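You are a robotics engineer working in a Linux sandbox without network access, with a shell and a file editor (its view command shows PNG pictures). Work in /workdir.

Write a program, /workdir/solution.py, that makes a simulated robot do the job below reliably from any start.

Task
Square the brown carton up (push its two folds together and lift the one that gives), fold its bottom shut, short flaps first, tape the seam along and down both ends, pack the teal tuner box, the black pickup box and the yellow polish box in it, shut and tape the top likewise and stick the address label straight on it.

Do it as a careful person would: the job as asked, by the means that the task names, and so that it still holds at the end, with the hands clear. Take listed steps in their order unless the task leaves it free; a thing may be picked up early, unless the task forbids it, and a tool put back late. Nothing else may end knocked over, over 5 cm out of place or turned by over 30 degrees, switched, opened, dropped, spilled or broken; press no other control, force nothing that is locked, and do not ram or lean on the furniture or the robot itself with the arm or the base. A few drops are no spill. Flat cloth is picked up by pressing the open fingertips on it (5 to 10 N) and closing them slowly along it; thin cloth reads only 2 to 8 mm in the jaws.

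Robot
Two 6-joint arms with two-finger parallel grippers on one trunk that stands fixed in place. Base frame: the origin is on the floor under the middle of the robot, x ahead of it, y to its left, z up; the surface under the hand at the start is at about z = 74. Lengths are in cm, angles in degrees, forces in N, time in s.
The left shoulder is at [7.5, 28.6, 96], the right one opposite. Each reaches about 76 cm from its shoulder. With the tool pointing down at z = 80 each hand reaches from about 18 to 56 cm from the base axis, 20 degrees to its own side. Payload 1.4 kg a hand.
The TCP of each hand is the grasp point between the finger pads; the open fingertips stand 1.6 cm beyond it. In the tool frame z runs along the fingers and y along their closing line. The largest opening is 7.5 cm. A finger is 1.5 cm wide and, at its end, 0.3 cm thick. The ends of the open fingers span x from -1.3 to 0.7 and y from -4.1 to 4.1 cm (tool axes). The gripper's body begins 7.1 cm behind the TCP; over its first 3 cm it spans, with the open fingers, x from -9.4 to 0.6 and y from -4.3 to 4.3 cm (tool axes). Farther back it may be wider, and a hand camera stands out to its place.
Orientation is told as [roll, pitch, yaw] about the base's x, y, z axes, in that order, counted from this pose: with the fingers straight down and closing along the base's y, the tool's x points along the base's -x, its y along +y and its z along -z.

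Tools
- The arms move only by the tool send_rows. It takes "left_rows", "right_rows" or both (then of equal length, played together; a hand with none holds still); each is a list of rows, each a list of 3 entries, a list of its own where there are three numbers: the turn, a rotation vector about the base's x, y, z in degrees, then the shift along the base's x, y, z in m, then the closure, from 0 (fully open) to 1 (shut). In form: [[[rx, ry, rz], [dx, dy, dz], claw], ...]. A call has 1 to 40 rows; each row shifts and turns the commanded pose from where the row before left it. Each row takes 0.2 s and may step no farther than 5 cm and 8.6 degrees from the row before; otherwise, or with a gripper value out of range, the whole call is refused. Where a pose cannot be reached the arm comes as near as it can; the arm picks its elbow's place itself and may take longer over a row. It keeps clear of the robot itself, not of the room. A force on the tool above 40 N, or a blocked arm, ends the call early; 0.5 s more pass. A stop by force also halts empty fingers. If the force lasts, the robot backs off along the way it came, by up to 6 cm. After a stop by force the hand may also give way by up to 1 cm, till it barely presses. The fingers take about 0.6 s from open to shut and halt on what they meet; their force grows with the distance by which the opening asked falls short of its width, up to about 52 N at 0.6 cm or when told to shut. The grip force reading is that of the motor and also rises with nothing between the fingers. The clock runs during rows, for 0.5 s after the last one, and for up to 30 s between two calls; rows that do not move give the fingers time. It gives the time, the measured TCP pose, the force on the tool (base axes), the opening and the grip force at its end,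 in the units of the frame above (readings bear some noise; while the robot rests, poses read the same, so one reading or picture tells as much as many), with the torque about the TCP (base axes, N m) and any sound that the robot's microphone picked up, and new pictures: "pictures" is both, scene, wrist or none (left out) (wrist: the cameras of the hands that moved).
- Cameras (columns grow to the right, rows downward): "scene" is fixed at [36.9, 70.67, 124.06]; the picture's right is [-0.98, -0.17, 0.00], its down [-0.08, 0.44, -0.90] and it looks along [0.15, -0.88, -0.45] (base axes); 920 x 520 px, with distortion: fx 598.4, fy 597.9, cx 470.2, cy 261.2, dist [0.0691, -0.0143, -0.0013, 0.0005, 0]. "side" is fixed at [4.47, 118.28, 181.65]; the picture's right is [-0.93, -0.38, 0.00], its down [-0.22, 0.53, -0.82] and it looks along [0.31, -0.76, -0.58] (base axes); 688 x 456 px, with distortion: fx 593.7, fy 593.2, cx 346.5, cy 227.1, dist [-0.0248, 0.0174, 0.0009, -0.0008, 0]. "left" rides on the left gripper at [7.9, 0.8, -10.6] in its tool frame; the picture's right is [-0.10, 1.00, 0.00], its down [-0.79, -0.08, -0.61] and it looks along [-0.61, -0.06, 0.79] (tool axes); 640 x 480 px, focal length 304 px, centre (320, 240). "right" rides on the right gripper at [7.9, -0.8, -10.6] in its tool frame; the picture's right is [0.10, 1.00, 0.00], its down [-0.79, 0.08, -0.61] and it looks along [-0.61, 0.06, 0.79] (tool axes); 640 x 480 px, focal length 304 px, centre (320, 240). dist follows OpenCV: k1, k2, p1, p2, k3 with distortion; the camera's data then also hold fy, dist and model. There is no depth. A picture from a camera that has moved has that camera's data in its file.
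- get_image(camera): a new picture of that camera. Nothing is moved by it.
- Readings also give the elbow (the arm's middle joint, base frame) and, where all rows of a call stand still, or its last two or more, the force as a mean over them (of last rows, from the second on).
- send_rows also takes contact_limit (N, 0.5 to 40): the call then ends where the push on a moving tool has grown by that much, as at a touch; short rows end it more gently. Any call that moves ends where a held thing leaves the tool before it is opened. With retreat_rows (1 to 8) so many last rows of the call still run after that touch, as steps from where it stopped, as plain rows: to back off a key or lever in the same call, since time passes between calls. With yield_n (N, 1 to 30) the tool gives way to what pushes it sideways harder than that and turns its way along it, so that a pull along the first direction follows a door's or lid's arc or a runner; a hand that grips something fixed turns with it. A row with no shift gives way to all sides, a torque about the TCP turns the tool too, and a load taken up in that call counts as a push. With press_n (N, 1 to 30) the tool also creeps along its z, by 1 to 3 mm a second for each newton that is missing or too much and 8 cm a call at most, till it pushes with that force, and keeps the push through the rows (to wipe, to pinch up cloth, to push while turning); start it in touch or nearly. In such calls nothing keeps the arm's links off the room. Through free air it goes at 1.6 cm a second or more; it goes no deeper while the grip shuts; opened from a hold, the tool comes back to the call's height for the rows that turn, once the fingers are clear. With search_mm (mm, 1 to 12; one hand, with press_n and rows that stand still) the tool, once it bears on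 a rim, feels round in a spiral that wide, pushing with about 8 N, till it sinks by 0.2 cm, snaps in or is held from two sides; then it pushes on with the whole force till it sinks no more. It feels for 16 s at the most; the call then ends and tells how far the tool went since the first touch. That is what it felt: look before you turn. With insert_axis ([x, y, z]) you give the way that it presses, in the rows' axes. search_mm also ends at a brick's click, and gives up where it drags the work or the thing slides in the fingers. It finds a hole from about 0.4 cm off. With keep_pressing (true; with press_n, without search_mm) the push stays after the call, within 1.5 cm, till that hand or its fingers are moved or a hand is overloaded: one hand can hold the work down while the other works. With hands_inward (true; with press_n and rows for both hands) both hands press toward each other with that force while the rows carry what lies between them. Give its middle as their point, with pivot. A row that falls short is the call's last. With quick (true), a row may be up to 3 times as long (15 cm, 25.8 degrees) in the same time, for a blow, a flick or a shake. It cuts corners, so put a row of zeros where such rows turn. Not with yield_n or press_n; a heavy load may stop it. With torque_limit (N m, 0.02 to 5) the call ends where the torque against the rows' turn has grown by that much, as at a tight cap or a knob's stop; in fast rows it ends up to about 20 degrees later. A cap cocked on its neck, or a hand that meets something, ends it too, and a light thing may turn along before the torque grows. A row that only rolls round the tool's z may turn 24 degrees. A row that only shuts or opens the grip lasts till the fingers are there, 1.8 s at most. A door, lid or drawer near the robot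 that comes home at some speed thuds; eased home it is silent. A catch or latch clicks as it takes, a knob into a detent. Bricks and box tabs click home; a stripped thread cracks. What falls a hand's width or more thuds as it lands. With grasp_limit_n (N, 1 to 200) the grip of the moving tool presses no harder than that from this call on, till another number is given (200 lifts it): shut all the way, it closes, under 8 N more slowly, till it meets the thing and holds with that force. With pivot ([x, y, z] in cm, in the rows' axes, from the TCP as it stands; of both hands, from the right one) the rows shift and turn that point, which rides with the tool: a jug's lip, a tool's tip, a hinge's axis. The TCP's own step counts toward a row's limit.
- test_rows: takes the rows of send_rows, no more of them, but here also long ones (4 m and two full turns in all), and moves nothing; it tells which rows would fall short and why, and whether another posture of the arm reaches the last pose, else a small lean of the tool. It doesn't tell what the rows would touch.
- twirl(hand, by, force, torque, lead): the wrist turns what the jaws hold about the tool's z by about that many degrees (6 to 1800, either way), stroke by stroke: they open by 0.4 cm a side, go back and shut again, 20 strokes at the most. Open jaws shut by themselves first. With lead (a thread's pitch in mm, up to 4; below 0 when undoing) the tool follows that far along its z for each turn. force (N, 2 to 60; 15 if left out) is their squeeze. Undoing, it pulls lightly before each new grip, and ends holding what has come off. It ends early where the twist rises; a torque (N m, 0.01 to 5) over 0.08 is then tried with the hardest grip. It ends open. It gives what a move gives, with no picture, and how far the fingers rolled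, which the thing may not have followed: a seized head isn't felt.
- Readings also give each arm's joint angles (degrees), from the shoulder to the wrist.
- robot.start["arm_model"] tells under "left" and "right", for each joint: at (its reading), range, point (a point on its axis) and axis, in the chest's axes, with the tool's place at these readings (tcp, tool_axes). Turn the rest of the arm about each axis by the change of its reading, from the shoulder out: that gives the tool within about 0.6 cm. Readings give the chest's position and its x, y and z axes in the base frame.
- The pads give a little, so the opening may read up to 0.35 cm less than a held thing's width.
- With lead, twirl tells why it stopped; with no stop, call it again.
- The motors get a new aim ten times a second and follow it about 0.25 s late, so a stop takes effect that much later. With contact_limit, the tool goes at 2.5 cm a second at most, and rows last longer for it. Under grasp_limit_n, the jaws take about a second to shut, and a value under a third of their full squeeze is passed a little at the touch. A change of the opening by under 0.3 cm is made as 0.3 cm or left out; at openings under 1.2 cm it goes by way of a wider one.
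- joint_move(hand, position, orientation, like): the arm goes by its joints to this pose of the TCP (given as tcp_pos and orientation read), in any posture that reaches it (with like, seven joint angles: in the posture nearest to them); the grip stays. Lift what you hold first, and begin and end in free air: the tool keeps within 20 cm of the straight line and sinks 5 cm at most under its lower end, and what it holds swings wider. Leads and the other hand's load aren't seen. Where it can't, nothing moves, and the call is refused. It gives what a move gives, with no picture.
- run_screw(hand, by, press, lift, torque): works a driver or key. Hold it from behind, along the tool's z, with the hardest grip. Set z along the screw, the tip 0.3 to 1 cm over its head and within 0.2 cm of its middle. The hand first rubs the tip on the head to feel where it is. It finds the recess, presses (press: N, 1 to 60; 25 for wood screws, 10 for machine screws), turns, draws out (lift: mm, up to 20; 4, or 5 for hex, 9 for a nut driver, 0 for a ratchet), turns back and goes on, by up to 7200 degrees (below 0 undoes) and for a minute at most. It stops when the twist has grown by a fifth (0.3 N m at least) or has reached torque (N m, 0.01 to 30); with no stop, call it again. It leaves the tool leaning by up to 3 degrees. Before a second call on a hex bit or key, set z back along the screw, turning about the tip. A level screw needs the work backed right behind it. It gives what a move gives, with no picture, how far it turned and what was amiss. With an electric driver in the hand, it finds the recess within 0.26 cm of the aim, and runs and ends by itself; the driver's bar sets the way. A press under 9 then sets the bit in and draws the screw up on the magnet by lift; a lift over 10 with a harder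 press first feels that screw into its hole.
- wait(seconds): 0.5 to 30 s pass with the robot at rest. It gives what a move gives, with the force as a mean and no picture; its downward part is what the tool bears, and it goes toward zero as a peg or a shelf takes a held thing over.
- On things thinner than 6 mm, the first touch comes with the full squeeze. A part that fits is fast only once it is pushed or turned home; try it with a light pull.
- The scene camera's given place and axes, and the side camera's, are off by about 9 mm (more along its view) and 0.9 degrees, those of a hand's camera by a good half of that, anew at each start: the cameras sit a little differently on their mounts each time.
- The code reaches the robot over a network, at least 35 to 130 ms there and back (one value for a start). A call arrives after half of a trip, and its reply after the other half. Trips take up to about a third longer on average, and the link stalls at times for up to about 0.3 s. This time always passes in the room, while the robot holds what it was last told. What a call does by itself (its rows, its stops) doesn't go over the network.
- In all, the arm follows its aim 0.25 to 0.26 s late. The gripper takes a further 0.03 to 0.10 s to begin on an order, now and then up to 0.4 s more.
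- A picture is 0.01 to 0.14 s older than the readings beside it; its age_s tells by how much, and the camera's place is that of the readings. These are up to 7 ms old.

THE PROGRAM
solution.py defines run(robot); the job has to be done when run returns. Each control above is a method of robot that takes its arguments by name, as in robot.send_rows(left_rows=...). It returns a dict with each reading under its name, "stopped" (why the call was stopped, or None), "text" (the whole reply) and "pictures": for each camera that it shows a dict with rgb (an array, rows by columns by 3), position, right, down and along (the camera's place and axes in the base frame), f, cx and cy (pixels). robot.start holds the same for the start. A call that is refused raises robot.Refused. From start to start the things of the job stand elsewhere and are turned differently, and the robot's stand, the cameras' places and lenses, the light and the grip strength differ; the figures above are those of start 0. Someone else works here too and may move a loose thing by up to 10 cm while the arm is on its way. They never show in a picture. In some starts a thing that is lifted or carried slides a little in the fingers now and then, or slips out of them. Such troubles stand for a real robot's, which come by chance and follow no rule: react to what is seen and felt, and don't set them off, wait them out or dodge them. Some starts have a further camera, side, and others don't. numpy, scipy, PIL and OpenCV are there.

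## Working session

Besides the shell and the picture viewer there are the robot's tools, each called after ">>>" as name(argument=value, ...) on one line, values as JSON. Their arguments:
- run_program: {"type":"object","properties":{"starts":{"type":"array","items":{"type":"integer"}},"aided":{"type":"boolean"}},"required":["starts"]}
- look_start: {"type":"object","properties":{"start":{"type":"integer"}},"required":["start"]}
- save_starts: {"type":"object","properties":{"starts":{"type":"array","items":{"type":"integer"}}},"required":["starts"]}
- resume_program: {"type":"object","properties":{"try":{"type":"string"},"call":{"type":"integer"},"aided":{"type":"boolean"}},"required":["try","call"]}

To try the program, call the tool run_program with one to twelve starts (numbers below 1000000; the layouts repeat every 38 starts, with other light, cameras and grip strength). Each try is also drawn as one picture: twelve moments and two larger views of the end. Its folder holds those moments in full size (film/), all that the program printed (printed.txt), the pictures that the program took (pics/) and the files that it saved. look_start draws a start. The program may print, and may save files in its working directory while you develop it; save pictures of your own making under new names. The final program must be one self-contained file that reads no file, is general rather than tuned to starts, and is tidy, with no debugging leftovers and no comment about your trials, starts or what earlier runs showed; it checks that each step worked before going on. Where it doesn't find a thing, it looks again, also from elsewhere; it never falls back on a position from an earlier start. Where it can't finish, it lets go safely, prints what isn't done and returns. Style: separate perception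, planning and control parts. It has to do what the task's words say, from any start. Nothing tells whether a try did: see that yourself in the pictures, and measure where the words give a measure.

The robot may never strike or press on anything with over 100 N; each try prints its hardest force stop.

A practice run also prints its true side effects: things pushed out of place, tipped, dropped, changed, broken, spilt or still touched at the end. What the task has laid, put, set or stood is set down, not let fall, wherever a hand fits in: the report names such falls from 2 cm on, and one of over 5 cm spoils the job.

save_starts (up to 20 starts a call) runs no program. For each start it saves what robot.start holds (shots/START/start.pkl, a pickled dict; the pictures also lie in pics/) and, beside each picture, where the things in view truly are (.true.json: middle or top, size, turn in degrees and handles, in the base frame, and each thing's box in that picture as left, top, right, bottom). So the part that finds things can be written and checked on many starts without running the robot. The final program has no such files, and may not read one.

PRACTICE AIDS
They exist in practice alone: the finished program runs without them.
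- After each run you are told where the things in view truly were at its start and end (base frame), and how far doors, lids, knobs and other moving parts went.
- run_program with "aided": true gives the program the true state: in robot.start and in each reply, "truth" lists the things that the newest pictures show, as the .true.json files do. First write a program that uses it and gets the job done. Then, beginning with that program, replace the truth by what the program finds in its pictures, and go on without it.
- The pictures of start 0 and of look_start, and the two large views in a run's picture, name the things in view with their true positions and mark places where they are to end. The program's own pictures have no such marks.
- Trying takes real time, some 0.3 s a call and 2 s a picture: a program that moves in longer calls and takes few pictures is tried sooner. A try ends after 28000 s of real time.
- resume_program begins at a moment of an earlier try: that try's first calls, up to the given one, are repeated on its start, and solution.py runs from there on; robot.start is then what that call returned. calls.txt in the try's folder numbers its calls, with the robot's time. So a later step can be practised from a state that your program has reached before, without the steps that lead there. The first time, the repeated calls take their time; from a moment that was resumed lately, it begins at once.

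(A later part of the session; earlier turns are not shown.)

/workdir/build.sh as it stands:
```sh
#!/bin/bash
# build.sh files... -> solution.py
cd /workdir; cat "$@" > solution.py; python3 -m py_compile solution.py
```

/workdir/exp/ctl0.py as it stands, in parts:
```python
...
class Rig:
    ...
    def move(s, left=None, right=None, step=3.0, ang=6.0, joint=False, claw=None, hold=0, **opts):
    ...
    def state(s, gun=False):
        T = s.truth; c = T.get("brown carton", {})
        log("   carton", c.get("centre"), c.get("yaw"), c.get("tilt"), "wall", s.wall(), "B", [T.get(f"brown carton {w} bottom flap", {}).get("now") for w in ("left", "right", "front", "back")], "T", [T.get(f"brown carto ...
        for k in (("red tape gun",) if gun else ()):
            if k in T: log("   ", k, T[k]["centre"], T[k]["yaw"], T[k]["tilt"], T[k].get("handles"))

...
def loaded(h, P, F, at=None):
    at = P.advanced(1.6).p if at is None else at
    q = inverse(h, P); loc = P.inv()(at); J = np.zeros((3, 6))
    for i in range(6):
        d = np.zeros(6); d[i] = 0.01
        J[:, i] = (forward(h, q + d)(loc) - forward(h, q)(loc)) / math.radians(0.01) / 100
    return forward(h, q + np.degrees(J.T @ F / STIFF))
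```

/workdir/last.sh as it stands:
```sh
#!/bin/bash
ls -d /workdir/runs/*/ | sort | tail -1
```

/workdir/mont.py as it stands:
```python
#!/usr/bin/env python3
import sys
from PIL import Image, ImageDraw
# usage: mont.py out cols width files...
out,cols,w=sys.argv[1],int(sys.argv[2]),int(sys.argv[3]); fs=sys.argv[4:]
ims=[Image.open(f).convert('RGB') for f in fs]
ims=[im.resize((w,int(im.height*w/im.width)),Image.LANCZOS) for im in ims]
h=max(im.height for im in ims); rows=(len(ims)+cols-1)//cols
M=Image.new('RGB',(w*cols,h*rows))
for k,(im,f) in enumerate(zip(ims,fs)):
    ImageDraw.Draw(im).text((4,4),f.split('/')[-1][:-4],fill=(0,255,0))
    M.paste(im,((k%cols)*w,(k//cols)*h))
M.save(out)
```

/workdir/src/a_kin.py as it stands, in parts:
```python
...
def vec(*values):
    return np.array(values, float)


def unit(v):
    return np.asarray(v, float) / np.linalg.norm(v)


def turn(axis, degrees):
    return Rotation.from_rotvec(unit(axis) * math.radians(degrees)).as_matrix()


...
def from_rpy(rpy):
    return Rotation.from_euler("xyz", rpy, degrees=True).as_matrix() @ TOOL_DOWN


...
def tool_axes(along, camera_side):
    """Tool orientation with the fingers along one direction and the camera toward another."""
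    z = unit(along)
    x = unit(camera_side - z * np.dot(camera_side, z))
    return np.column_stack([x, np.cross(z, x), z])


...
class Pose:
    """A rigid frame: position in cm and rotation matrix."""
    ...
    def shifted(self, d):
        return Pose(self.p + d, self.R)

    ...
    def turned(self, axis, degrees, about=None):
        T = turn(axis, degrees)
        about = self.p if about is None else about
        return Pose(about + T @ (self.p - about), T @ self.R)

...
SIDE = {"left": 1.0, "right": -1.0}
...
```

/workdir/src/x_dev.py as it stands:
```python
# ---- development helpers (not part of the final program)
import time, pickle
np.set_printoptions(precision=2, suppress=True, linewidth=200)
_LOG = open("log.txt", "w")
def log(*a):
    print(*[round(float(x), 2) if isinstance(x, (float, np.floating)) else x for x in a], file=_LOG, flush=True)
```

```bash
cd /workdir
cat > exp/e12.py <<'EOF'
def run(robot):
    g = Rig(robot)
    C = Pose((46.5, 6.8, 74.0), turn(Z, -90)); ex, ey = C.R[:, 0], C.R[:, 1]
    RT = vec(0, -3.75, 1.6)
    def tip(p, lean=0, off=vec(0, 0, 1.6), tilt=0):
        R = turn(ex, tilt) @ turn(ey, lean) @ tool_axes(-Z, -ey)
        return Pose(p - R @ off, R)
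    def arc(ph, s, rl, r=16, F=0, deep=0.0, tilt=0):
        a = math.radians(ph)
        p = C(11 + s + r * math.cos(a) + 0.1, 0, 0.35 + r * math.sin(a))
        return loaded("right", tip(p, rl, RT - Z * deep, tilt), unit(C(-11 + s, 0, 0) - p) * F, at=p)
    g.cmd["right"] = Pose((46.54, -7.81, 90.79), from_rpy([20, 0, -0.2])); g.cmd["left"] = loaded("left", tip(Pose((46.5, 5.5, 74), C.R)(-10.7, 0, 0.6), -30), -Z * 8)
    g.move(left=tip(C(-11.3, 0, 3), -33), step=0.8)
    for ph, s, ll, rl, deep in [(72, 5, -35, 12, 0.8), (86, 10, -40, 2, 1.2), (100, 14, -45, -8, 1.5)]:
        g.move(left=tip(C(-11.0 + s + 3 / math.tan(math.radians(ph)), 0, 3), ll), right=arc(ph, s, rl, 16, 2, deep), step=1.0, pictures="wrist"); g.state()
    g.move(left=tip(C(-4, 0, 7), -45), step=2)
    g.move(left=tip(C(-22, 0, 20), -20), step=3)
    for ph in (112, 125, 135, 142):
        g.move(right=arc(ph, 13, -8, 15.8, 0, 1.5), step=1.0, pictures="wrist"); g.state()
    g.move(right=[arc(ph, 13, -8, 15.8, 0, 1.5) for ph in (130, 115, 100, 90)], step=1.5, pictures="scene"); g.state()
    g.move(right=g.cmd["right"].shifted(Z * 6 + ex), pictures="scene"); g.state()
EOF
./build.sh src/a_kin.py src/x_dev.py exp/ctl0.py exp/e12.py; tail -4 runs/019_start35/calls.txt
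```

```text
16 22.8 s send_rows
17 24.1 s send_rows
18 25.5 s send_rows
19 26.9 s send_rows
```

>>> resume_program(try="runs/019_start35", call=17, aided=true)

```text
start 35: the program crashed; ended at 34 s after 6 calls; force stops 0; side effects: none; picture: runs/020_start35/film.png
truly, at the start (base frame, cm): brown carton middle [46.5, 5.5, 74.2], turned -90.0 degrees; teal tuner box middle [42.6, -37.8, 76.0], turned 83.0 degrees; brown carton inside top [42.0, 5.5, 82.3], turned -90.0 degrees; black pickup box middle [34.5, -32.0, 75.7], turned -90.0 degrees; yellow polish box middle [48.4, -27.3, 75.7], turned 3.0 degrees; address label middle [63.5, -33.0, 81.5], turned -90.0 degrees; brown carton front bottom flap middle [37.4, 5.5, 74.2], turned to 0.0 degrees (shut 90.0, open 0.0); brown carton left bottom flap middle [37.8, 8.5, 74.8], turned to 0.0 degrees (shut 90.0, open 0.0); brown carton back bottom flap middle [37.4, -10.5, 75.1], turned to 0.0 degrees (shut 90.0, open 0.0); brown carton left wall middle [46.5, 8.5, 74.8], turned to 2.0 degrees (shut 90.0, open 0.0); brown carton back wall middle [46.5, -10.5, 75.1], turned to 178.0 degrees (shut 90.0, open 0.0); brown carton back top flap middle [55.6, -10.5, 75.1], turned to 0.0 degrees (shut 90.0, open 0.0); brown carton left top flap middle [55.2, 8.5, 74.8], turned to 0.0 degrees (shut 90.0, open 0.0); brown carton front top flap middle [55.6, 5.5, 74.2], turned to 0.0 degrees (shut 90.0, open 0.0); red tape gun middle [48.9, 27.2, 76.9], turned 5.0 degrees; label feeder middle [66.1, -33.0, 77.7], turned -90.0 degrees
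truly, at the end (base frame, cm): brown carton middle [47.7, -1.6, 74.2], turned -83.0 degrees; teal tuner box middle [42.6, -37.8, 76.0], turned 83.0 degrees; brown carton inside top [43.3, -2.1, 82.3], turned -83.0 degrees; black pickup box middle [34.5, -32.0, 75.7], turned -90.0 degrees; yellow polish box middle [48.4, -27.3, 75.7], turned 4.0 degrees; address label middle [63.5, -33.0, 81.5], turned -90.0 degrees; brown carton back wall middle [49.4, -16.3, 80.6], turned to 157.8 degrees (shut 90.0, open 0.0); brown carton back bottom flap middle [40.4, -17.4, 80.6], turned to 0.0 degrees (shut 90.0, open 0.0); brown carton back top flap middle [58.5, -15.2, 80.6], turned to 0.0 degrees (shut 90.0, open 0.0); brown carton right bottom flap middle [41.2, -20.9, 77.2], turned to 0.0 degrees (shut 90.0, open 0.0); brown carton left wall middle [47.3, 2.1, 77.6], turned to 22.2 degrees (shut 90.0, open 0.0); brown carton right top flap middle [58.5, -18.9, 77.2], turned to 0.2 degrees (shut 90.0, open 0.0); red tape gun middle [48.9, 27.3, 76.9], turned 5.0 degrees; brown carton left bottom flap middle [38.6, 1.0, 77.6], turned to 0.1 degrees (shut 90.0, open 0.0); brown carton front bottom flap middle [38.7, -2.6, 74.2], turned to 0.0 degrees (shut 90.0, open 0.0); brown carton left top flap middle [56.0, 3.1, 77.6], turned to 0.1 degrees (shut 90.0, open 0.0)
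truly, parts that move: brown carton front bottom flap turns from 90 (shut) to 0 (open) degrees: 0 at the start, 0 to 0.1 on the way, 0 at the end; brown carton left bottom flap turns from 90 (shut) to 0 (open) degrees: 0 at the start, 0 to 0.1 on the way, 0.1 at the end; brown carton back bottom flap turns from 90 (shut) to 0 (open) degrees: 0 at the start, 0 to 0 on the way, 0 at the end; brown carton left wall turns from 90 (shut) to 0 (open) degrees: 2 at the start, 2 to 72.7 on the way, 22.2 at the end; brown carton back wall turns from 90 (shut) to 0 (open) degrees: 178 at the start, 107.3 to 178 on the way, 157.8 at the end; brown carton back top flap turns from 90 (shut) to 0 (open) degrees: 0 at the start, 0 to 0 on the way, 0 at the end; brown carton left top flap turns from 90 (shut) to 0 (open) degrees: 0 at the start, 0 to 0.1 on the way, 0.1 at the end; brown carton front top flap turns from 90 (shut) to 0 (open) degrees: 0 at the start, 0 to 0.5 on the way, 0.5 at the end
Traceback (most recent call last):
  File "solution.py", line 282, in run
    g.move(right=arc(ph, 13, -8, 15.8, 0, 1.5), step=1.0, pictures="wrist"); g.state()
                 ~~~^^^^^^^^^^^^^^^^^^^^^^^^^^
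  File "solution.py", line 274, in arc
    return loaded("right", tip(p, rl, RT - Z * deep, tilt), unit(C(-11 + s, 0, 0) - p) * F, at=p)
  File "solution.py", line 262, in loaded
    J[:, i] = (forward(h, q + d)(loc) - forward(h, q)(loc)) / math.radians(0.01) / 100
                          ~~^~~
TypeError: unsupported operand type(s) for +: 'NoneType' and 'float'
```

```bash
cd /workdir; cut -c1-150 $(./last.sh)/log.txt | sed 's/B \[.*//' | grep -B1 -E "carton|==|!!" | grep -v '^--'| tail -60
```

```text
#2 t27.7  r at [ 46.37 -11.11  91.32] [11.  1.  0.] err [-0.17 -0.83  0.16] [-2.2  0.5  0.2] F [-4.4, -4.7, 1.7] gap 7.49 
   carton [46.5, 2.5, 75.3] -89.0 6 wall 71.4 
#3 t29.2  r at [ 45.98 -12.35  91.74] [1. 1. 0.] err [-0.58 -1.16  0.94] [-1.8  0.7  0.6] F [-3.8, -8.9, 10.9] gap 7.44 
   carton [46.3, -0.3, 74.7] -90.0 3 wall 72.7 
  !! margin right -1.42 [24.67 60.69 32.63 89.42 96.15 25.08]
#4 t30.6  r at [ 48.54 -14.29  91.2 ] [-14.  -6.   6.] err [ 1.96 -3.01  1.64] [-6.7 -5.8  6.1] F [-12.3, -18.3, 20.0] gap 7.32 
   carton [47.8, -1.2, 74.2] -84.0 0 wall 62.9 
#5 t32.0  l at [46.39 12.12 81.81] [-44.   0.   0.] err [-0.11  0.19 -0.32] [0.5 0.3 0.2] F [2.1, 0.0, -3.4] gap 0.0 
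  !! margin left 0.88 [-6.41 44.62 50.58 87.12 70.13 -6.81]
```

```bash
cd /workdir; cat > exp/e12.py <<'EOF'
def run(robot):
    g = Rig(robot)
    C = Pose((46.5, 6.8, 74.0), turn(Z, -90)); ex, ey = C.R[:, 0], C.R[:, 1]
    RT = vec(0.3, -3.75, 1.6); LT = vec(0, 0, 1.6)
    def tip(p, lean=0, off=LT, tilt=0):
        R = turn(ex, tilt) @ turn(ey, lean) @ tool_axes(-Z, -ey)
        return Pose(p - R @ off, R)
    def arc(ph, s, rl, F=0, N=0, tilt=25):
        a = math.radians(ph)
        p = C(11 + s + 16 * math.cos(a) + 0.1, 0, 0.2 + 16 * math.sin(a))
        return loaded("right", tip(p, rl, RT, tilt), unit(C(-11 + s, 0, 0) - p) * F - Z * N, at=p)
    g.cmd["right"] = Pose((46.54, -7.81, 90.79), from_rpy([20, 0, -0.2])); g.cmd["left"] = loaded("left", tip(Pose((46.5, 5.5, 74), C.R)(-10.7, 0, 0.6), -30), -Z * 8)
    for ph, s, lz, ll, rl, tilt, N in [(62, 0, 1.3, -33, 17, 8, 0), (72, 5, 1.3, -35, 15, 15, 0), (86, 10, 1.3, -39, 12, 22, 0), (100, 14, 1.0, -43, 8, 25, 0), (102, 14, 0.7, -43, -4, 25, 8)]:
        g.move(left=loaded("left", tip(C(-11.3 + s, 0, lz), ll), ex * 8), right=arc(ph, s, rl, 9, N, tilt), step=1.0, ang=3, pictures="wrist"); g.state()
    g.move(left=tip(C(-2, 0, 2), -45), right=arc(102, 14, -4, 4, 10), step=1, pictures="wrist"); g.state()
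    g.move(left=tip(C(-12, 0, 14), -30), step=3)
    for ph in (112, 125, 135, 142):
        g.move(right=arc(ph, 14, -4, 0, 10), step=1.0, pictures="wrist"); g.state()
    g.move(right=[arc(ph, 14, -4, 0, 6) for ph in (130, 115, 100, 90)], step=1.5, pictures="scene"); g.state()
    g.move(right=g.cmd["right"].shifted(Z * 4 + ex), pictures="scene"); g.state()
EOF
./build.sh src/a_kin.py src/x_dev.py exp/ctl0.py exp/e12.py
```

```text
(no output)
```

>>> resume_program(try="runs/019_start35", call=17, aided=true)

```text
start 35: the program ran to its end; ended at 43 s after 13 calls; force stops 1, the hardest at 46 N; side effects: none; picture: runs/021_start35/film.png
truly, at the start (base frame, cm): brown carton middle [46.5, 5.5, 74.2], turned -90.0 degrees; teal tuner box middle [42.6, -37.8, 76.0], turned 83.0 degrees; brown carton inside top [42.0, 5.5, 82.3], turned -90.0 degrees; black pickup box middle [34.5, -32.0, 75.7], turned -90.0 degrees; yellow polish box middle [48.4, -27.3, 75.7], turned 3.0 degrees; address label middle [63.5, -33.0, 81.5], turned -90.0 degrees; brown carton front bottom flap middle [37.4, 5.5, 74.2], turned to 0.0 degrees (shut 90.0, open 0.0); brown carton left bottom flap middle [37.8, 8.5, 74.8], turned to 0.0 degrees (shut 90.0, open 0.0); brown carton back bottom flap middle [37.4, -10.5, 75.1], turned to 0.0 degrees (shut 90.0, open 0.0); brown carton left wall middle [46.5, 8.5, 74.8], turned to 2.0 degrees (shut 90.0, open 0.0); brown carton back wall middle [46.5, -10.5, 75.1], turned to 178.0 degrees (shut 90.0, open 0.0); brown carton back top flap middle [55.6, -10.5, 75.1], turned to 0.0 degrees (shut 90.0, open 0.0); brown carton left top flap middle [55.2, 8.5, 74.8], turned to 0.0 degrees (shut 90.0, open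 0.0); brown carton front top flap middle [55.6, 5.5, 74.2], turned to 0.0 degrees (shut 90.0, open 0.0); red tape gun middle [48.9, 27.2, 76.9], turned 5.0 degrees; label feeder middle [66.1, -33.0, 77.7], turned -90.0 degrees
truly, at the end (base frame, cm): brown carton middle [46.3, -15.2, 74.2], turned -91.0 degrees; teal tuner box middle [42.6, -37.8, 76.0], turned 83.0 degrees; brown carton inside top [41.9, -15.1, 82.4], turned -91.0 degrees; black pickup box middle [34.5, -32.0, 75.7], turned -90.0 degrees; yellow polish box middle [48.5, -28.6, 75.7], turned -1.0 degrees; address label middle [63.5, -33.0, 81.5], turned -90.0 degrees; brown carton back wall middle [46.3, -14.2, 90.5], turned to 86.7 degrees (shut 90.0, open 0.0); brown carton back bottom flap middle [37.2, -14.0, 90.5], turned to 0.0 degrees (shut 90.0, open 0.0); brown carton back top flap middle [55.5, -14.5, 90.5], turned to 0.0 degrees (shut 90.0, open 0.0); brown carton right wall middle [46.1, -25.9, 82.4], turned to 93.3 degrees (shut 90.0, open 0.0); red tape gun middle [48.9, 27.4, 76.9], turned 5.0 degrees; brown carton left wall middle [46.6, -3.5, 82.3], turned to 93.3 degrees (shut 90.0, open 0.0); brown carton right bottom flap middle [37.3, -25.7, 82.3], turned to 0.1 degrees (shut 90.0, open 0.0); brown carton left bottom flap middle [37.9, -3.3, 82.3], turned to 0.0 degrees (shut 90.0, open 0.0); brown carton right top flap middle [54.8, -26.1, 82.3], turned to -0.0 degrees (shut 90.0, open 0.0); brown carton left top flap middle [55.3, -3.8, 82.3], turned to 1.3 degrees (shut 90.0, open 0.0)
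truly, parts that move: brown carton front bottom flap turns from 90 (shut) to 0 (open) degrees: 0 at the start, 0 to 0.2 on the way, 0.2 at the end; brown carton left bottom flap turns from 90 (shut) to 0 (open) degrees: 0 at the start, 0 to 0 on the way, 0 at the end; brown carton back bottom flap turns from 90 (shut) to 0 (open) degrees: 0 at the start, 0 to 0 on the way, 0 at the end; brown carton left wall turns from 90 (shut) to 0 (open) degrees: 2 at the start, 2 to 135.1 on the way, 93.3 at the end; brown carton back wall turns from 90 (shut) to 0 (open) degrees: 178 at the start, 45 to 178 on the way, 86.7 at the end; brown carton back top flap turns from 90 (shut) to 0 (open) degrees: 0 at the start, 0 to 0 on the way, 0 at the end; brown carton left top flap turns from 90 (shut) to 0 (open) degrees: 0 at the start, 0 to 2.1 on the way, 1.3 at the end; brown carton front top flap turns from 90 (shut) to 0 (open) degrees: 0 at the start, 0 to 0 on the way, 0 at the end
```

```bash
cd /workdir; cut -c1-150 $(./last.sh)/log.txt | sed 's/B \[.*//' | tail -60
```

```text
#1 t25.5  l at [46.4  18.49 76.7 ] [-34.   0.   0.] err [ 0.    1.15 -0.85] [ 4.  -0.6 -0.2] F [3.9, 2.8, -3.0] gap 0.0 
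#1 t25.5  r at [46.1  -8.33 91.18] [18. -7.  0.] err [-0.24 -1.71 -0.25] [-4.6  0.6 -0. ] F [5.4, -5.1, 7.6] gap 7.49 
   carton [46.5, 6.8, 74.8] -89.0 3 wall 63.8 
#2 t27.1  l at [46.4  14.3  76.48] [-34.  -0.  -1.] err [ 0.01  1.82 -1.07] [ 5.5 -0.7 -0.4] F [-2.0, 7.7, 0.3] gap 0.0 
#2 t27.1  r at [ 45.7  -10.23  92.13] [ 17. -14.  -0.] err [-0.15 -1.23 -0.15] [-3.8  0.3 -0.7] F [3.9, -2.8, 8.6] gap 7.49 
   carton [46.4, 2.7, 74.8] -90.0 3 wall 72.3 
#3 t28.8  l at [46.29  9.05 76.64] [-39.   0.  -0.] err [-0.08  1.32 -0.86] [ 4.7 -0.4  0.2] F [-3.0, 6.1, 0.1] gap 0.0 
#3 t28.8  r at [ 46.41 -10.49  93.1 ] [ 16. -23.  -0.] err [ 1.01 -0.4   0.49] [-1.7 -2.5 -0.1] F [3.4, -0.6, 8.5] gap 7.49 
   carton [46.4, -2.7, 74.9] -89.0 4 wall 92.1 
#4 t30.2  l at [46.26  4.59 76.63] [-44.   0.  -1.] err [-0.09  0.63 -0.5 ] [ 2.5 -0.1  0. ] F [-4.1, 2.3, 0.9] gap 0.0 
#4 t30.2  r at [ 45.96 -10.    92.47] [ 14. -25.  -0.] err [0.65 0.05 0.5 ] [-0.2 -1.7  0.5] F [1.9, 0.6, 6.1] gap 7.49 
   carton [46.4, -7.3, 75.0] -89.0 4 wall 110.8 
#5 t31.6  l at [46.27  4.51 76.35] [-45.   1.  -0.] err [-0.08  0.55 -0.48] [2.2 0.4 0.6] F [-1.8, 2.3, -1.3] gap 0.0 
#5 t31.6  r at [45.41 -8.62 90.71] [  3. -22.  -2.] err [ 0.23 -0.11  0.41] [-0.4 -0.8  0.3] F [-0.6, -2.4, 3.8] gap 7.49 
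   carton [46.0, -9.8, 74.2] -92.0 0 wall 119.9 
#6 t33.3  l at [46.45  9.89 76.99] [-45.   0.   0.] err [-0.05 -0.04 -0.14] [0.1 0.5 0.3] F [-0.4, -0.7, -2.3] gap 0.0 
#6 t33.3  r at [45.59 -8.76 90.56] [  3. -22.  -2.] err [0.38 0.96 0.31] [ 2.5 -0.6  0.5] F [2.1, 4.0, 5.8] gap 7.49 
   carton [46.0, -9.8, 74.2] -92.0 0 wall 120.4 
#7 t35.1  l at [46.38 19.46 89.28] [-30.   0.   0.] err [-0.12 -0.14 -0.11] [-0.4  0.5  0.4] F [-2.7, -0.3, -1.3] gap 0.0 
#8 t36.1  r at [45.62 -7.23 89.81] [ -0. -22.  -1.] err [0.24 0.88 0.26] [ 2.3 -0.2  0.7] F [-3.9, -1.9, 1.8] gap 7.49 
   carton [46.0, -9.8, 74.2] -92.0 0 wall 126.3 
#9 t37.4  r at [45.47 -4.89 88.32] [ -3. -23.   0.] err [0.08 0.06 0.52] [-0.2 -0.2  0.7] F [-5.6, -5.3, 7.8] gap 7.49 
   carton [46.0, -9.8, 74.2] -92.0 0 wall 135.0 
#10 t38.6  r at [45.39 -3.32 87.79] [ -4. -23.   1.] err [-0.   -0.48  1.8 ] [-1.3 -0.8  1.3] F [-6.0, -5.1, 28.4] gap 7.44 
   carton [46.0, -9.6, 75.6] -92.0 7 wall 135.1 
#11 t39.7  r at [45.52 -3.27 88.64] [ -6. -24.   3.] err [ 0.13 -1.71  4.12] [-3.3 -2.   1.7] F [-1.1, -1.3, 16.7] gap 7.44 stopped in row 2 (right ha
     ['stopped in row 2 (right hand): the force on the tool passed its limit at 46 N (the readings are from after the stop); the commanded pose is now
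   carton [46.1, -9.6, 75.5] -92.0 7 wall 135.0 
#12 t42.2  r at [ 45.74 -13.09  89.95] [ -1. -23.  -2.] err [ 0.06  1.13 -1.1 ] [ 2.3  0.5 -0.3] F [-0.8, 1.3, 0.9] gap 7.49 
   carton [46.3, -15.4, 74.2] -91.0 0 wall 125.5 
#13 t43.2  r at [ 45.42 -14.73  93.74] [ -2. -22.  -1.] err [-0.26  0.49 -1.31] [ 1.1  1.4 -0.1] F [-0.7, 0.6, -2.2] gap 7.49 
   carton [46.3, -15.2, 74.2] -91.0 0 wall 93.8 
```

```bash
cd /workdir
tail -2 runs/021_start35/calls.txt
cat > exp/e13.py <<'EOF'
def run(robot):
    g = Rig(robot)
    K0 = Pose((46.35, -14.7, 82.35), turn(Z, -91))
    def hand(K, h, out=0.0, F=0, lean=40, th=80):
        s = -SIDE[h]
        R = K.R @ turn(X, th) @ turn(Y, s * lean) @ tool_axes(-Z, -Y)
        p = K(s * (11.5 + out), -2.0, 2.5)
        P = Pose(p - R[:, 2] * 1.6, R)
        return loaded(h, P, -s * K.R[:, 0] * F) if F else P
    def both(Ks, **k):
        return {h: [hand(K, h, **k) for K in Ks] for h in SIDE}
    g.move(right=g.cmd["right"].shifted(vec(0, -16, 3)), claw={"right": 1})
    g.move(**both([K0.shifted(Z * 6)], out=4), joint=True)
    g.move(**both([K0], out=2), pictures="both")
    g.move(**both([K0], F=10), step=0.7, ang=2, pictures="scene"); g.state()
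    K1 = Pose((42, -2, 91.5), turn(Z, -90))
    g.move(**both([K0.shifted(Z * 3), K1.shifted(-Z * 4)], F=10), step=1.5, pictures="scene"); g.state()
    for a, dz in ((30, 0), (60, 0), (90, -2)):
        g.move(**both([K1.turned(K1.R[:, 0], -a).shifted(Z * dz)], F=10), step=1.5, ang=4, pictures="scene"); g.state()
    K2 = K1.turned(K1.R[:, 0], -90).shifted(-Z * 4.4)
    g.move(**both([K2], F=10), step=0.7, pictures="scene"); g.state()
    g.move(**both([K2], out=2), step=0.7, pictures="both"); g.state()
EOF
./build.sh src/a_kin.py src/x_dev.py exp/ctl0.py exp/e13.py
```

```text
29 42.2 s send_rows
30 43.2 s send_rows
```

>>> resume_program(try="runs/021_start35", call=30, aided=true)

```text
start 35: the program ran to its end; ended at 64 s after 10 calls; force stops 1, the hardest at 46 N; side effects: none; picture: runs/022_start35/film.png
truly, at the start (base frame, cm): brown carton middle [46.5, 5.5, 74.2], turned -90.0 degrees; teal tuner box middle [42.6, -37.8, 76.0], turned 83.0 degrees; brown carton inside top [42.0, 5.5, 82.3], turned -90.0 degrees; black pickup box middle [34.5, -32.0, 75.7], turned -90.0 degrees; yellow polish box middle [48.4, -27.3, 75.7], turned 3.0 degrees; address label middle [63.5, -33.0, 81.5], turned -90.0 degrees; brown carton front bottom flap middle [37.4, 5.5, 74.2], turned to 0.0 degrees (shut 90.0, open 0.0); brown carton left bottom flap middle [37.8, 8.5, 74.8], turned to 0.0 degrees (shut 90.0, open 0.0); brown carton back bottom flap middle [37.4, -10.5, 75.1], turned to 0.0 degrees (shut 90.0, open 0.0); brown carton left wall middle [46.5, 8.5, 74.8], turned to 2.0 degrees (shut 90.0, open 0.0); brown carton back wall middle [46.5, -10.5, 75.1], turned to 178.0 degrees (shut 90.0, open 0.0); brown carton back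 top flap middle [55.6, -10.5, 75.1], turned to 0.0 degrees (shut 90.0, open 0.0); brown carton left top flap middle [55.2, 8.5, 74.8], turned to 0.0 degrees (shut 90.0, open 0.0); brown carton front top flap middle [55.6, 5.5, 74.2], turned to 0.0 degrees (shut 90.0, open 0.0); red tape gun middle [48.9, 27.2, 76.9], turned 5.0 degrees; label feeder middle [66.1, -33.0, 77.7], turned -90.0 degrees
truly, at the end (base frame, cm): brown carton middle [32.6, -1.3, 74.2], turned -86.0 degrees; teal tuner box middle [42.6, -37.8, 76.0], turned 83.0 degrees; brown carton inside top [28.1, -1.6, 82.3], turned -86.0 degrees; black pickup box middle [35.8, -31.1, 75.7], turned -89.0 degrees; yellow polish box middle [48.5, -28.7, 75.7], turned -2.0 degrees; address label middle [63.5, -33.0, 81.5], turned -90.0 degrees; brown carton right top flap middle [42.0, -12.1, 82.3], turned to 0.5 degrees (shut 90.0, open 0.0); brown carton left top flap middle [40.6, 10.2, 82.4], turned to 0.5 degrees (shut 90.0, open 0.0); brown carton back top flap middle [41.7, -1.2, 90.5], turned to 0.1 degrees (shut 90.0, open 0.0); brown carton right wall middle [33.3, -12.7, 82.4], turned to 88.2 degrees (shut 90.0, open 0.0); brown carton left wall middle [31.9, 9.7, 82.4], turned to 88.2 degrees (shut 90.0, open 0.0); brown carton back wall middle [32.6, -1.7, 90.5], turned to 91.8 degrees (shut 90.0, open 0.0); brown carton front top flap middle [41.7, -0.7, 74.3], turned to 1.2 degrees (shut 90.0, open 0.0); red tape gun middle [48.9, 27.4, 76.9], turned 5.0 degrees; brown carton right bottom flap middle [24.6, -13.1, 82.3], turned to 1.4 degrees (shut 90.0, open 0.0); brown carton left bottom flap middle [23.1, 9.1, 82.4], turned to 0.0 degrees (shut 90.0, open 0.0)
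truly, parts that move: brown carton front bottom flap turns from 90 (shut) to 0 (open) degrees: 0 at the start, 0 to 0.2 on the way, 0.2 at the end; brown carton left bottom flap turns from 90 (shut) to 0 (open) degrees: 0 at the start, 0 to 0 on the way, 0 at the end; brown carton back bottom flap turns from 90 (shut) to 0 (open) degrees: 0 at the start, 0 to 0 on the way, 0 at the end; brown carton left wall turns from 90 (shut) to 0 (open) degrees: 2 at the start, 2 to 135.1 on the way, 88.2 at the end; brown carton back wall turns from 90 (shut) to 0 (open) degrees: 178 at the start, 45 to 178 on the way, 91.8 at the end; brown carton back top flap turns from 90 (shut) to 0 (open) degrees: 0 at the start, 0 to 0.1 on the way, 0.1 at the end; brown carton left top flap turns from 90 (shut) to 0 (open) degrees: 0 at the start, 0 to 2.1 on the way, 0.5 at the end; brown carton front top flap turns from 90 (shut) to 0 (open) degrees: 0 at the start, 0 to 7.9 on the way, 1.2 at the end
```

```bash
cd /workdir; cut -c1-170 $(./last.sh)/log.txt | tail -60; python3 mont.py pics/m.png 4 460 $(ls $(./last.sh)/pics/*_scene.png | tail -8)
```

```text
#1 t45.0  r at [ 45.5  -31.15  96.99] [ -2. -22.  -1.] err [ 0.08 -0.41  0.25] [-0.3 -0.3 -0. ] F [0.9, 0.4, -0.9] gap 0.0 
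#2 t48.5  l at [43.23  1.84 90.95] [-38. -80.  -3.] err [-0.2  -0.04 -0.11] [ 0.3  0.5 -0.2] F [2.1, -1.6, -2.3] gap 0.0 
#2 t48.5  r at [ 42.85 -31.38  91.19] [ 40. -80.  -1.] err [-0.   -0.21  0.13] [-0.   0.  -0.5] F [1.5, 0.4, 0.6] gap 0.0 
#3 t49.7  l at [43.32 -0.11 85.12] [-37. -80.  -4.] err [-0.08  0.01  0.06] [ 0.5  0.2 -0.2] F [-1.4, 1.9, 2.4] gap 0.0 
#3 t49.7  r at [ 43.36 -29.53  86.57] [ 33. -83.   6.] err [ 0.47 -0.36  1.51] [-0.9 -3.5 -0. ] F [-6.7, -2.8, 19.2] gap 0.0 
#4 t51.5  l at [43.2  -2.65 85.71] [-48. -81.   5.] err [ 1.21  1.32 -0.19] [ 1.3 -0.9  4.7] F [-3.8, 12.4, 4.2] gap 0.0 
#4 t51.5  r at [ 43.49 -27.43  86.72] [ 12. -85.  27.] err [ 1.91 -2.07  1.54] [-4.7 -7.1 -5.5] F [-0.2, -12.9, 7.1] gap 0.0 
   carton [47.2, -13.9, 74.2] -95.0 0 wall 84.3 B [0.0, 1.4, 0.2, 0.0] T [1.3, -0.0, None, 0.0]
#5 t54.5  l at [38.48 10.16 90.14] [-42. -79.   1.] err [ 0.92  1.29 -0.61] [1.7 0.7 4.9] F [3.0, 5.3, -3.8] gap 0.0 
#5 t54.5  r at [ 38.64 -14.33  90.31] [ 40. -80.   1.] err [ 1.1  -1.42 -0.28] [-1.9 -0.7 -5.1] F [3.1, -7.5, -3.6] gap 0.0 
   carton [39.1, -2.5, 77.7] -95.0 14 wall 94.1 B [0.0, 1.4, 0.2, 0.0] T [1.3, -0.0, None, 0.0]
#6 t56.6  l at [40.3  10.12 95.64] [-41. -50.  -1.] err [ 0.65  1.21 -0.78] [ 3.4 -0.4  3.2] F [-4.8, 6.8, -0.5] gap 0.0 
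#6 t56.6  r at [ 40.45 -14.4   95.51] [ 39. -50.   1.] err [ 0.86 -1.48 -0.8 ] [-4.4 -0.7 -4.3] F [-4.5, -6.9, -1.2] gap 0.0 
   carton [35.4, -2.7, 84.0] -94.0 40 wall 94.1 B [0.0, 1.4, 0.2, 0.0] T [1.3, -0.0, None, 0.0]
#7 t58.8  l at [42.53 10.15 95.78] [-41. -20.  -0.] err [ 0.29  1.22 -0.99] [ 4.1 -0.6  1.6] F [-4.4, 6.2, -1.0] gap 0.0 
#7 t58.8  r at [ 42.79 -14.42  95.88] [ 40. -21.   0.] err [ 0.59 -1.52 -0.88] [-5.4 -1.4 -1.7] F [-4.3, -6.9, -2.7] gap 0.0 
   carton [35.7, -2.9, 84.8] -94.0 49 wall 94.1 B [0.0, 1.4, 0.2, 0.0] T [1.3, -0.0, None, 0.0]
#8 t61.0  l at [44.38 10.07 93.32] [-41.  11.   0.] err [-0.28  1.16 -0.54] [ 3.9  0.  -0. ] F [-6.1, 6.4, 0.6] gap 0.0 
#8 t61.0  r at [ 44.67 -14.16  93.34] [41. 10.  0.] err [-0.04 -1.3  -0.54] [-4.3 -1.   0.6] F [-5.7, -5.8, 1.3] gap 0.0 
   carton [36.0, -3.4, 84.3] -95.0 56 wall 100.2 B [0.0, 1.4, 0.2, 0.0] T [1.3, -0.0, None, 0.0]
#9 t62.4  l at [44.36 10.   91.11] [-42.  11.   0.] err [-0.31  1.09 -0.35] [ 3.5  0.3 -0.1] F [0.3, 8.6, 4.1] gap 0.0 
#9 t62.4  r at [ 44.66 -14.13  91.1 ] [41. 10. -0.] err [-0.06 -1.28 -0.38] [-4.1 -0.9  0.4] F [-0.2, -7.4, 3.6] gap 0.0 
   carton [35.8, -3.3, 84.4] -96.0 56 wall 102.5 B [0.0, 1.4, 0.2, 0.0] T [0.5, -0.0, 7.9, 0.0]
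#10 t64.3  l at [44.75 12.3  90.46] [-40.  10.   0.] err [ 0.04 -0.23  0.15] [-0.5  0.1  0.4] F [-1.4, 1.0, 1.2] gap 0.0 
#10 t64.3  r at [ 44.79 -16.41  90.45] [40. 10. -0.] err [0.08 0.12 0.14] [ 0.3 -0.1 -0.1] F [6.2, -0.1, -1.1] gap 0.0 
   carton [32.6, -1.3, 74.2] -86.0 0 wall 88.2 B [0.0, 1.4, 0.2, 0.0] T [0.5, 0.5, 1.2, 0.1]
```

View /workdir/pics/m.png

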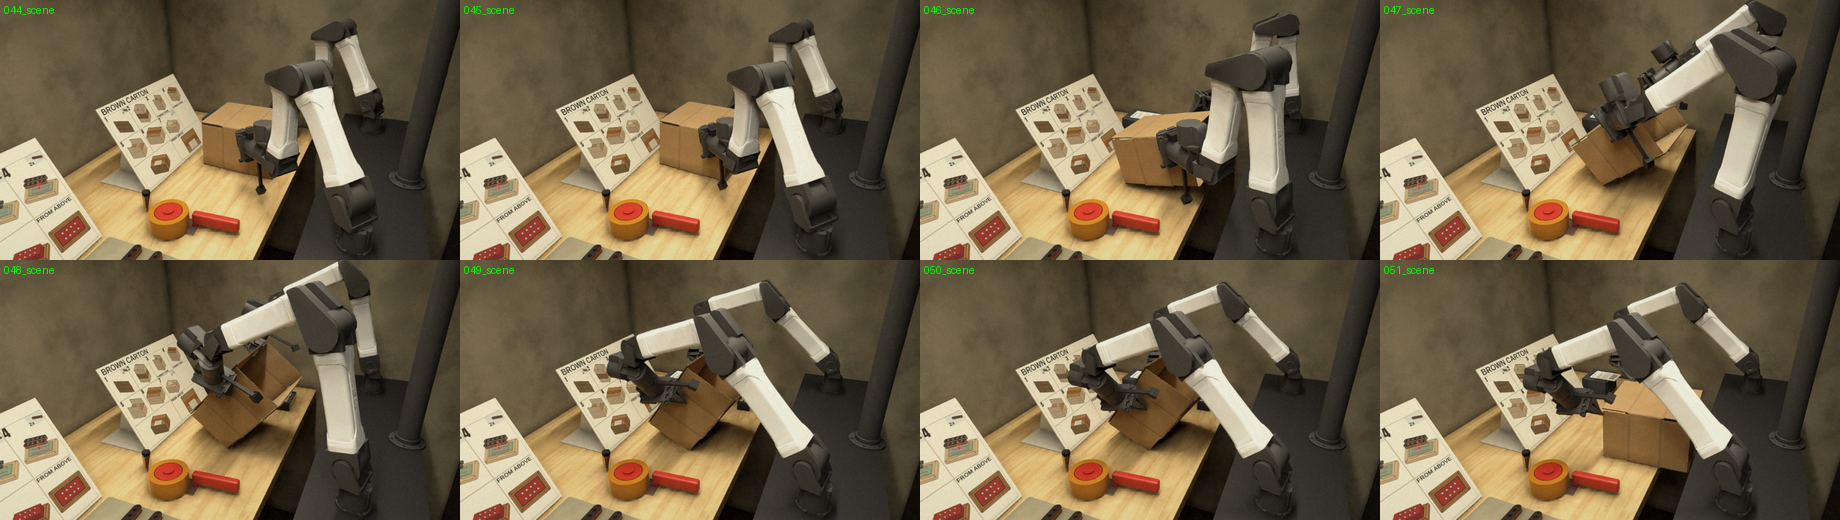

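```bash
cd /workdir && ls && ls runs exp src
```

```text
__pycache__
build.sh
dev.py
exp
last.sh
mont.py
pics
runs
shots
solution.py
src
start0
tools_summary.py
exp:
ctl0.py
e1.py
e10.py
e11.py
e12.py
e13.py
e2.py
e3.py
e4.py
e5.py
e6.py
e7.py
e8.py
e9.py
gunsearch.py

runs:
003_start1
004_start35
005_start35
006_start35
007_start35
008_start35
009_start35
010_start35
011_start35
012_start35
013_start35
014_start35
015_start35
016_start35
017_start35
018_start35
019_start35
020_start35
021_start35
022_start35

src:
a_kin.py
x_dev.py
```

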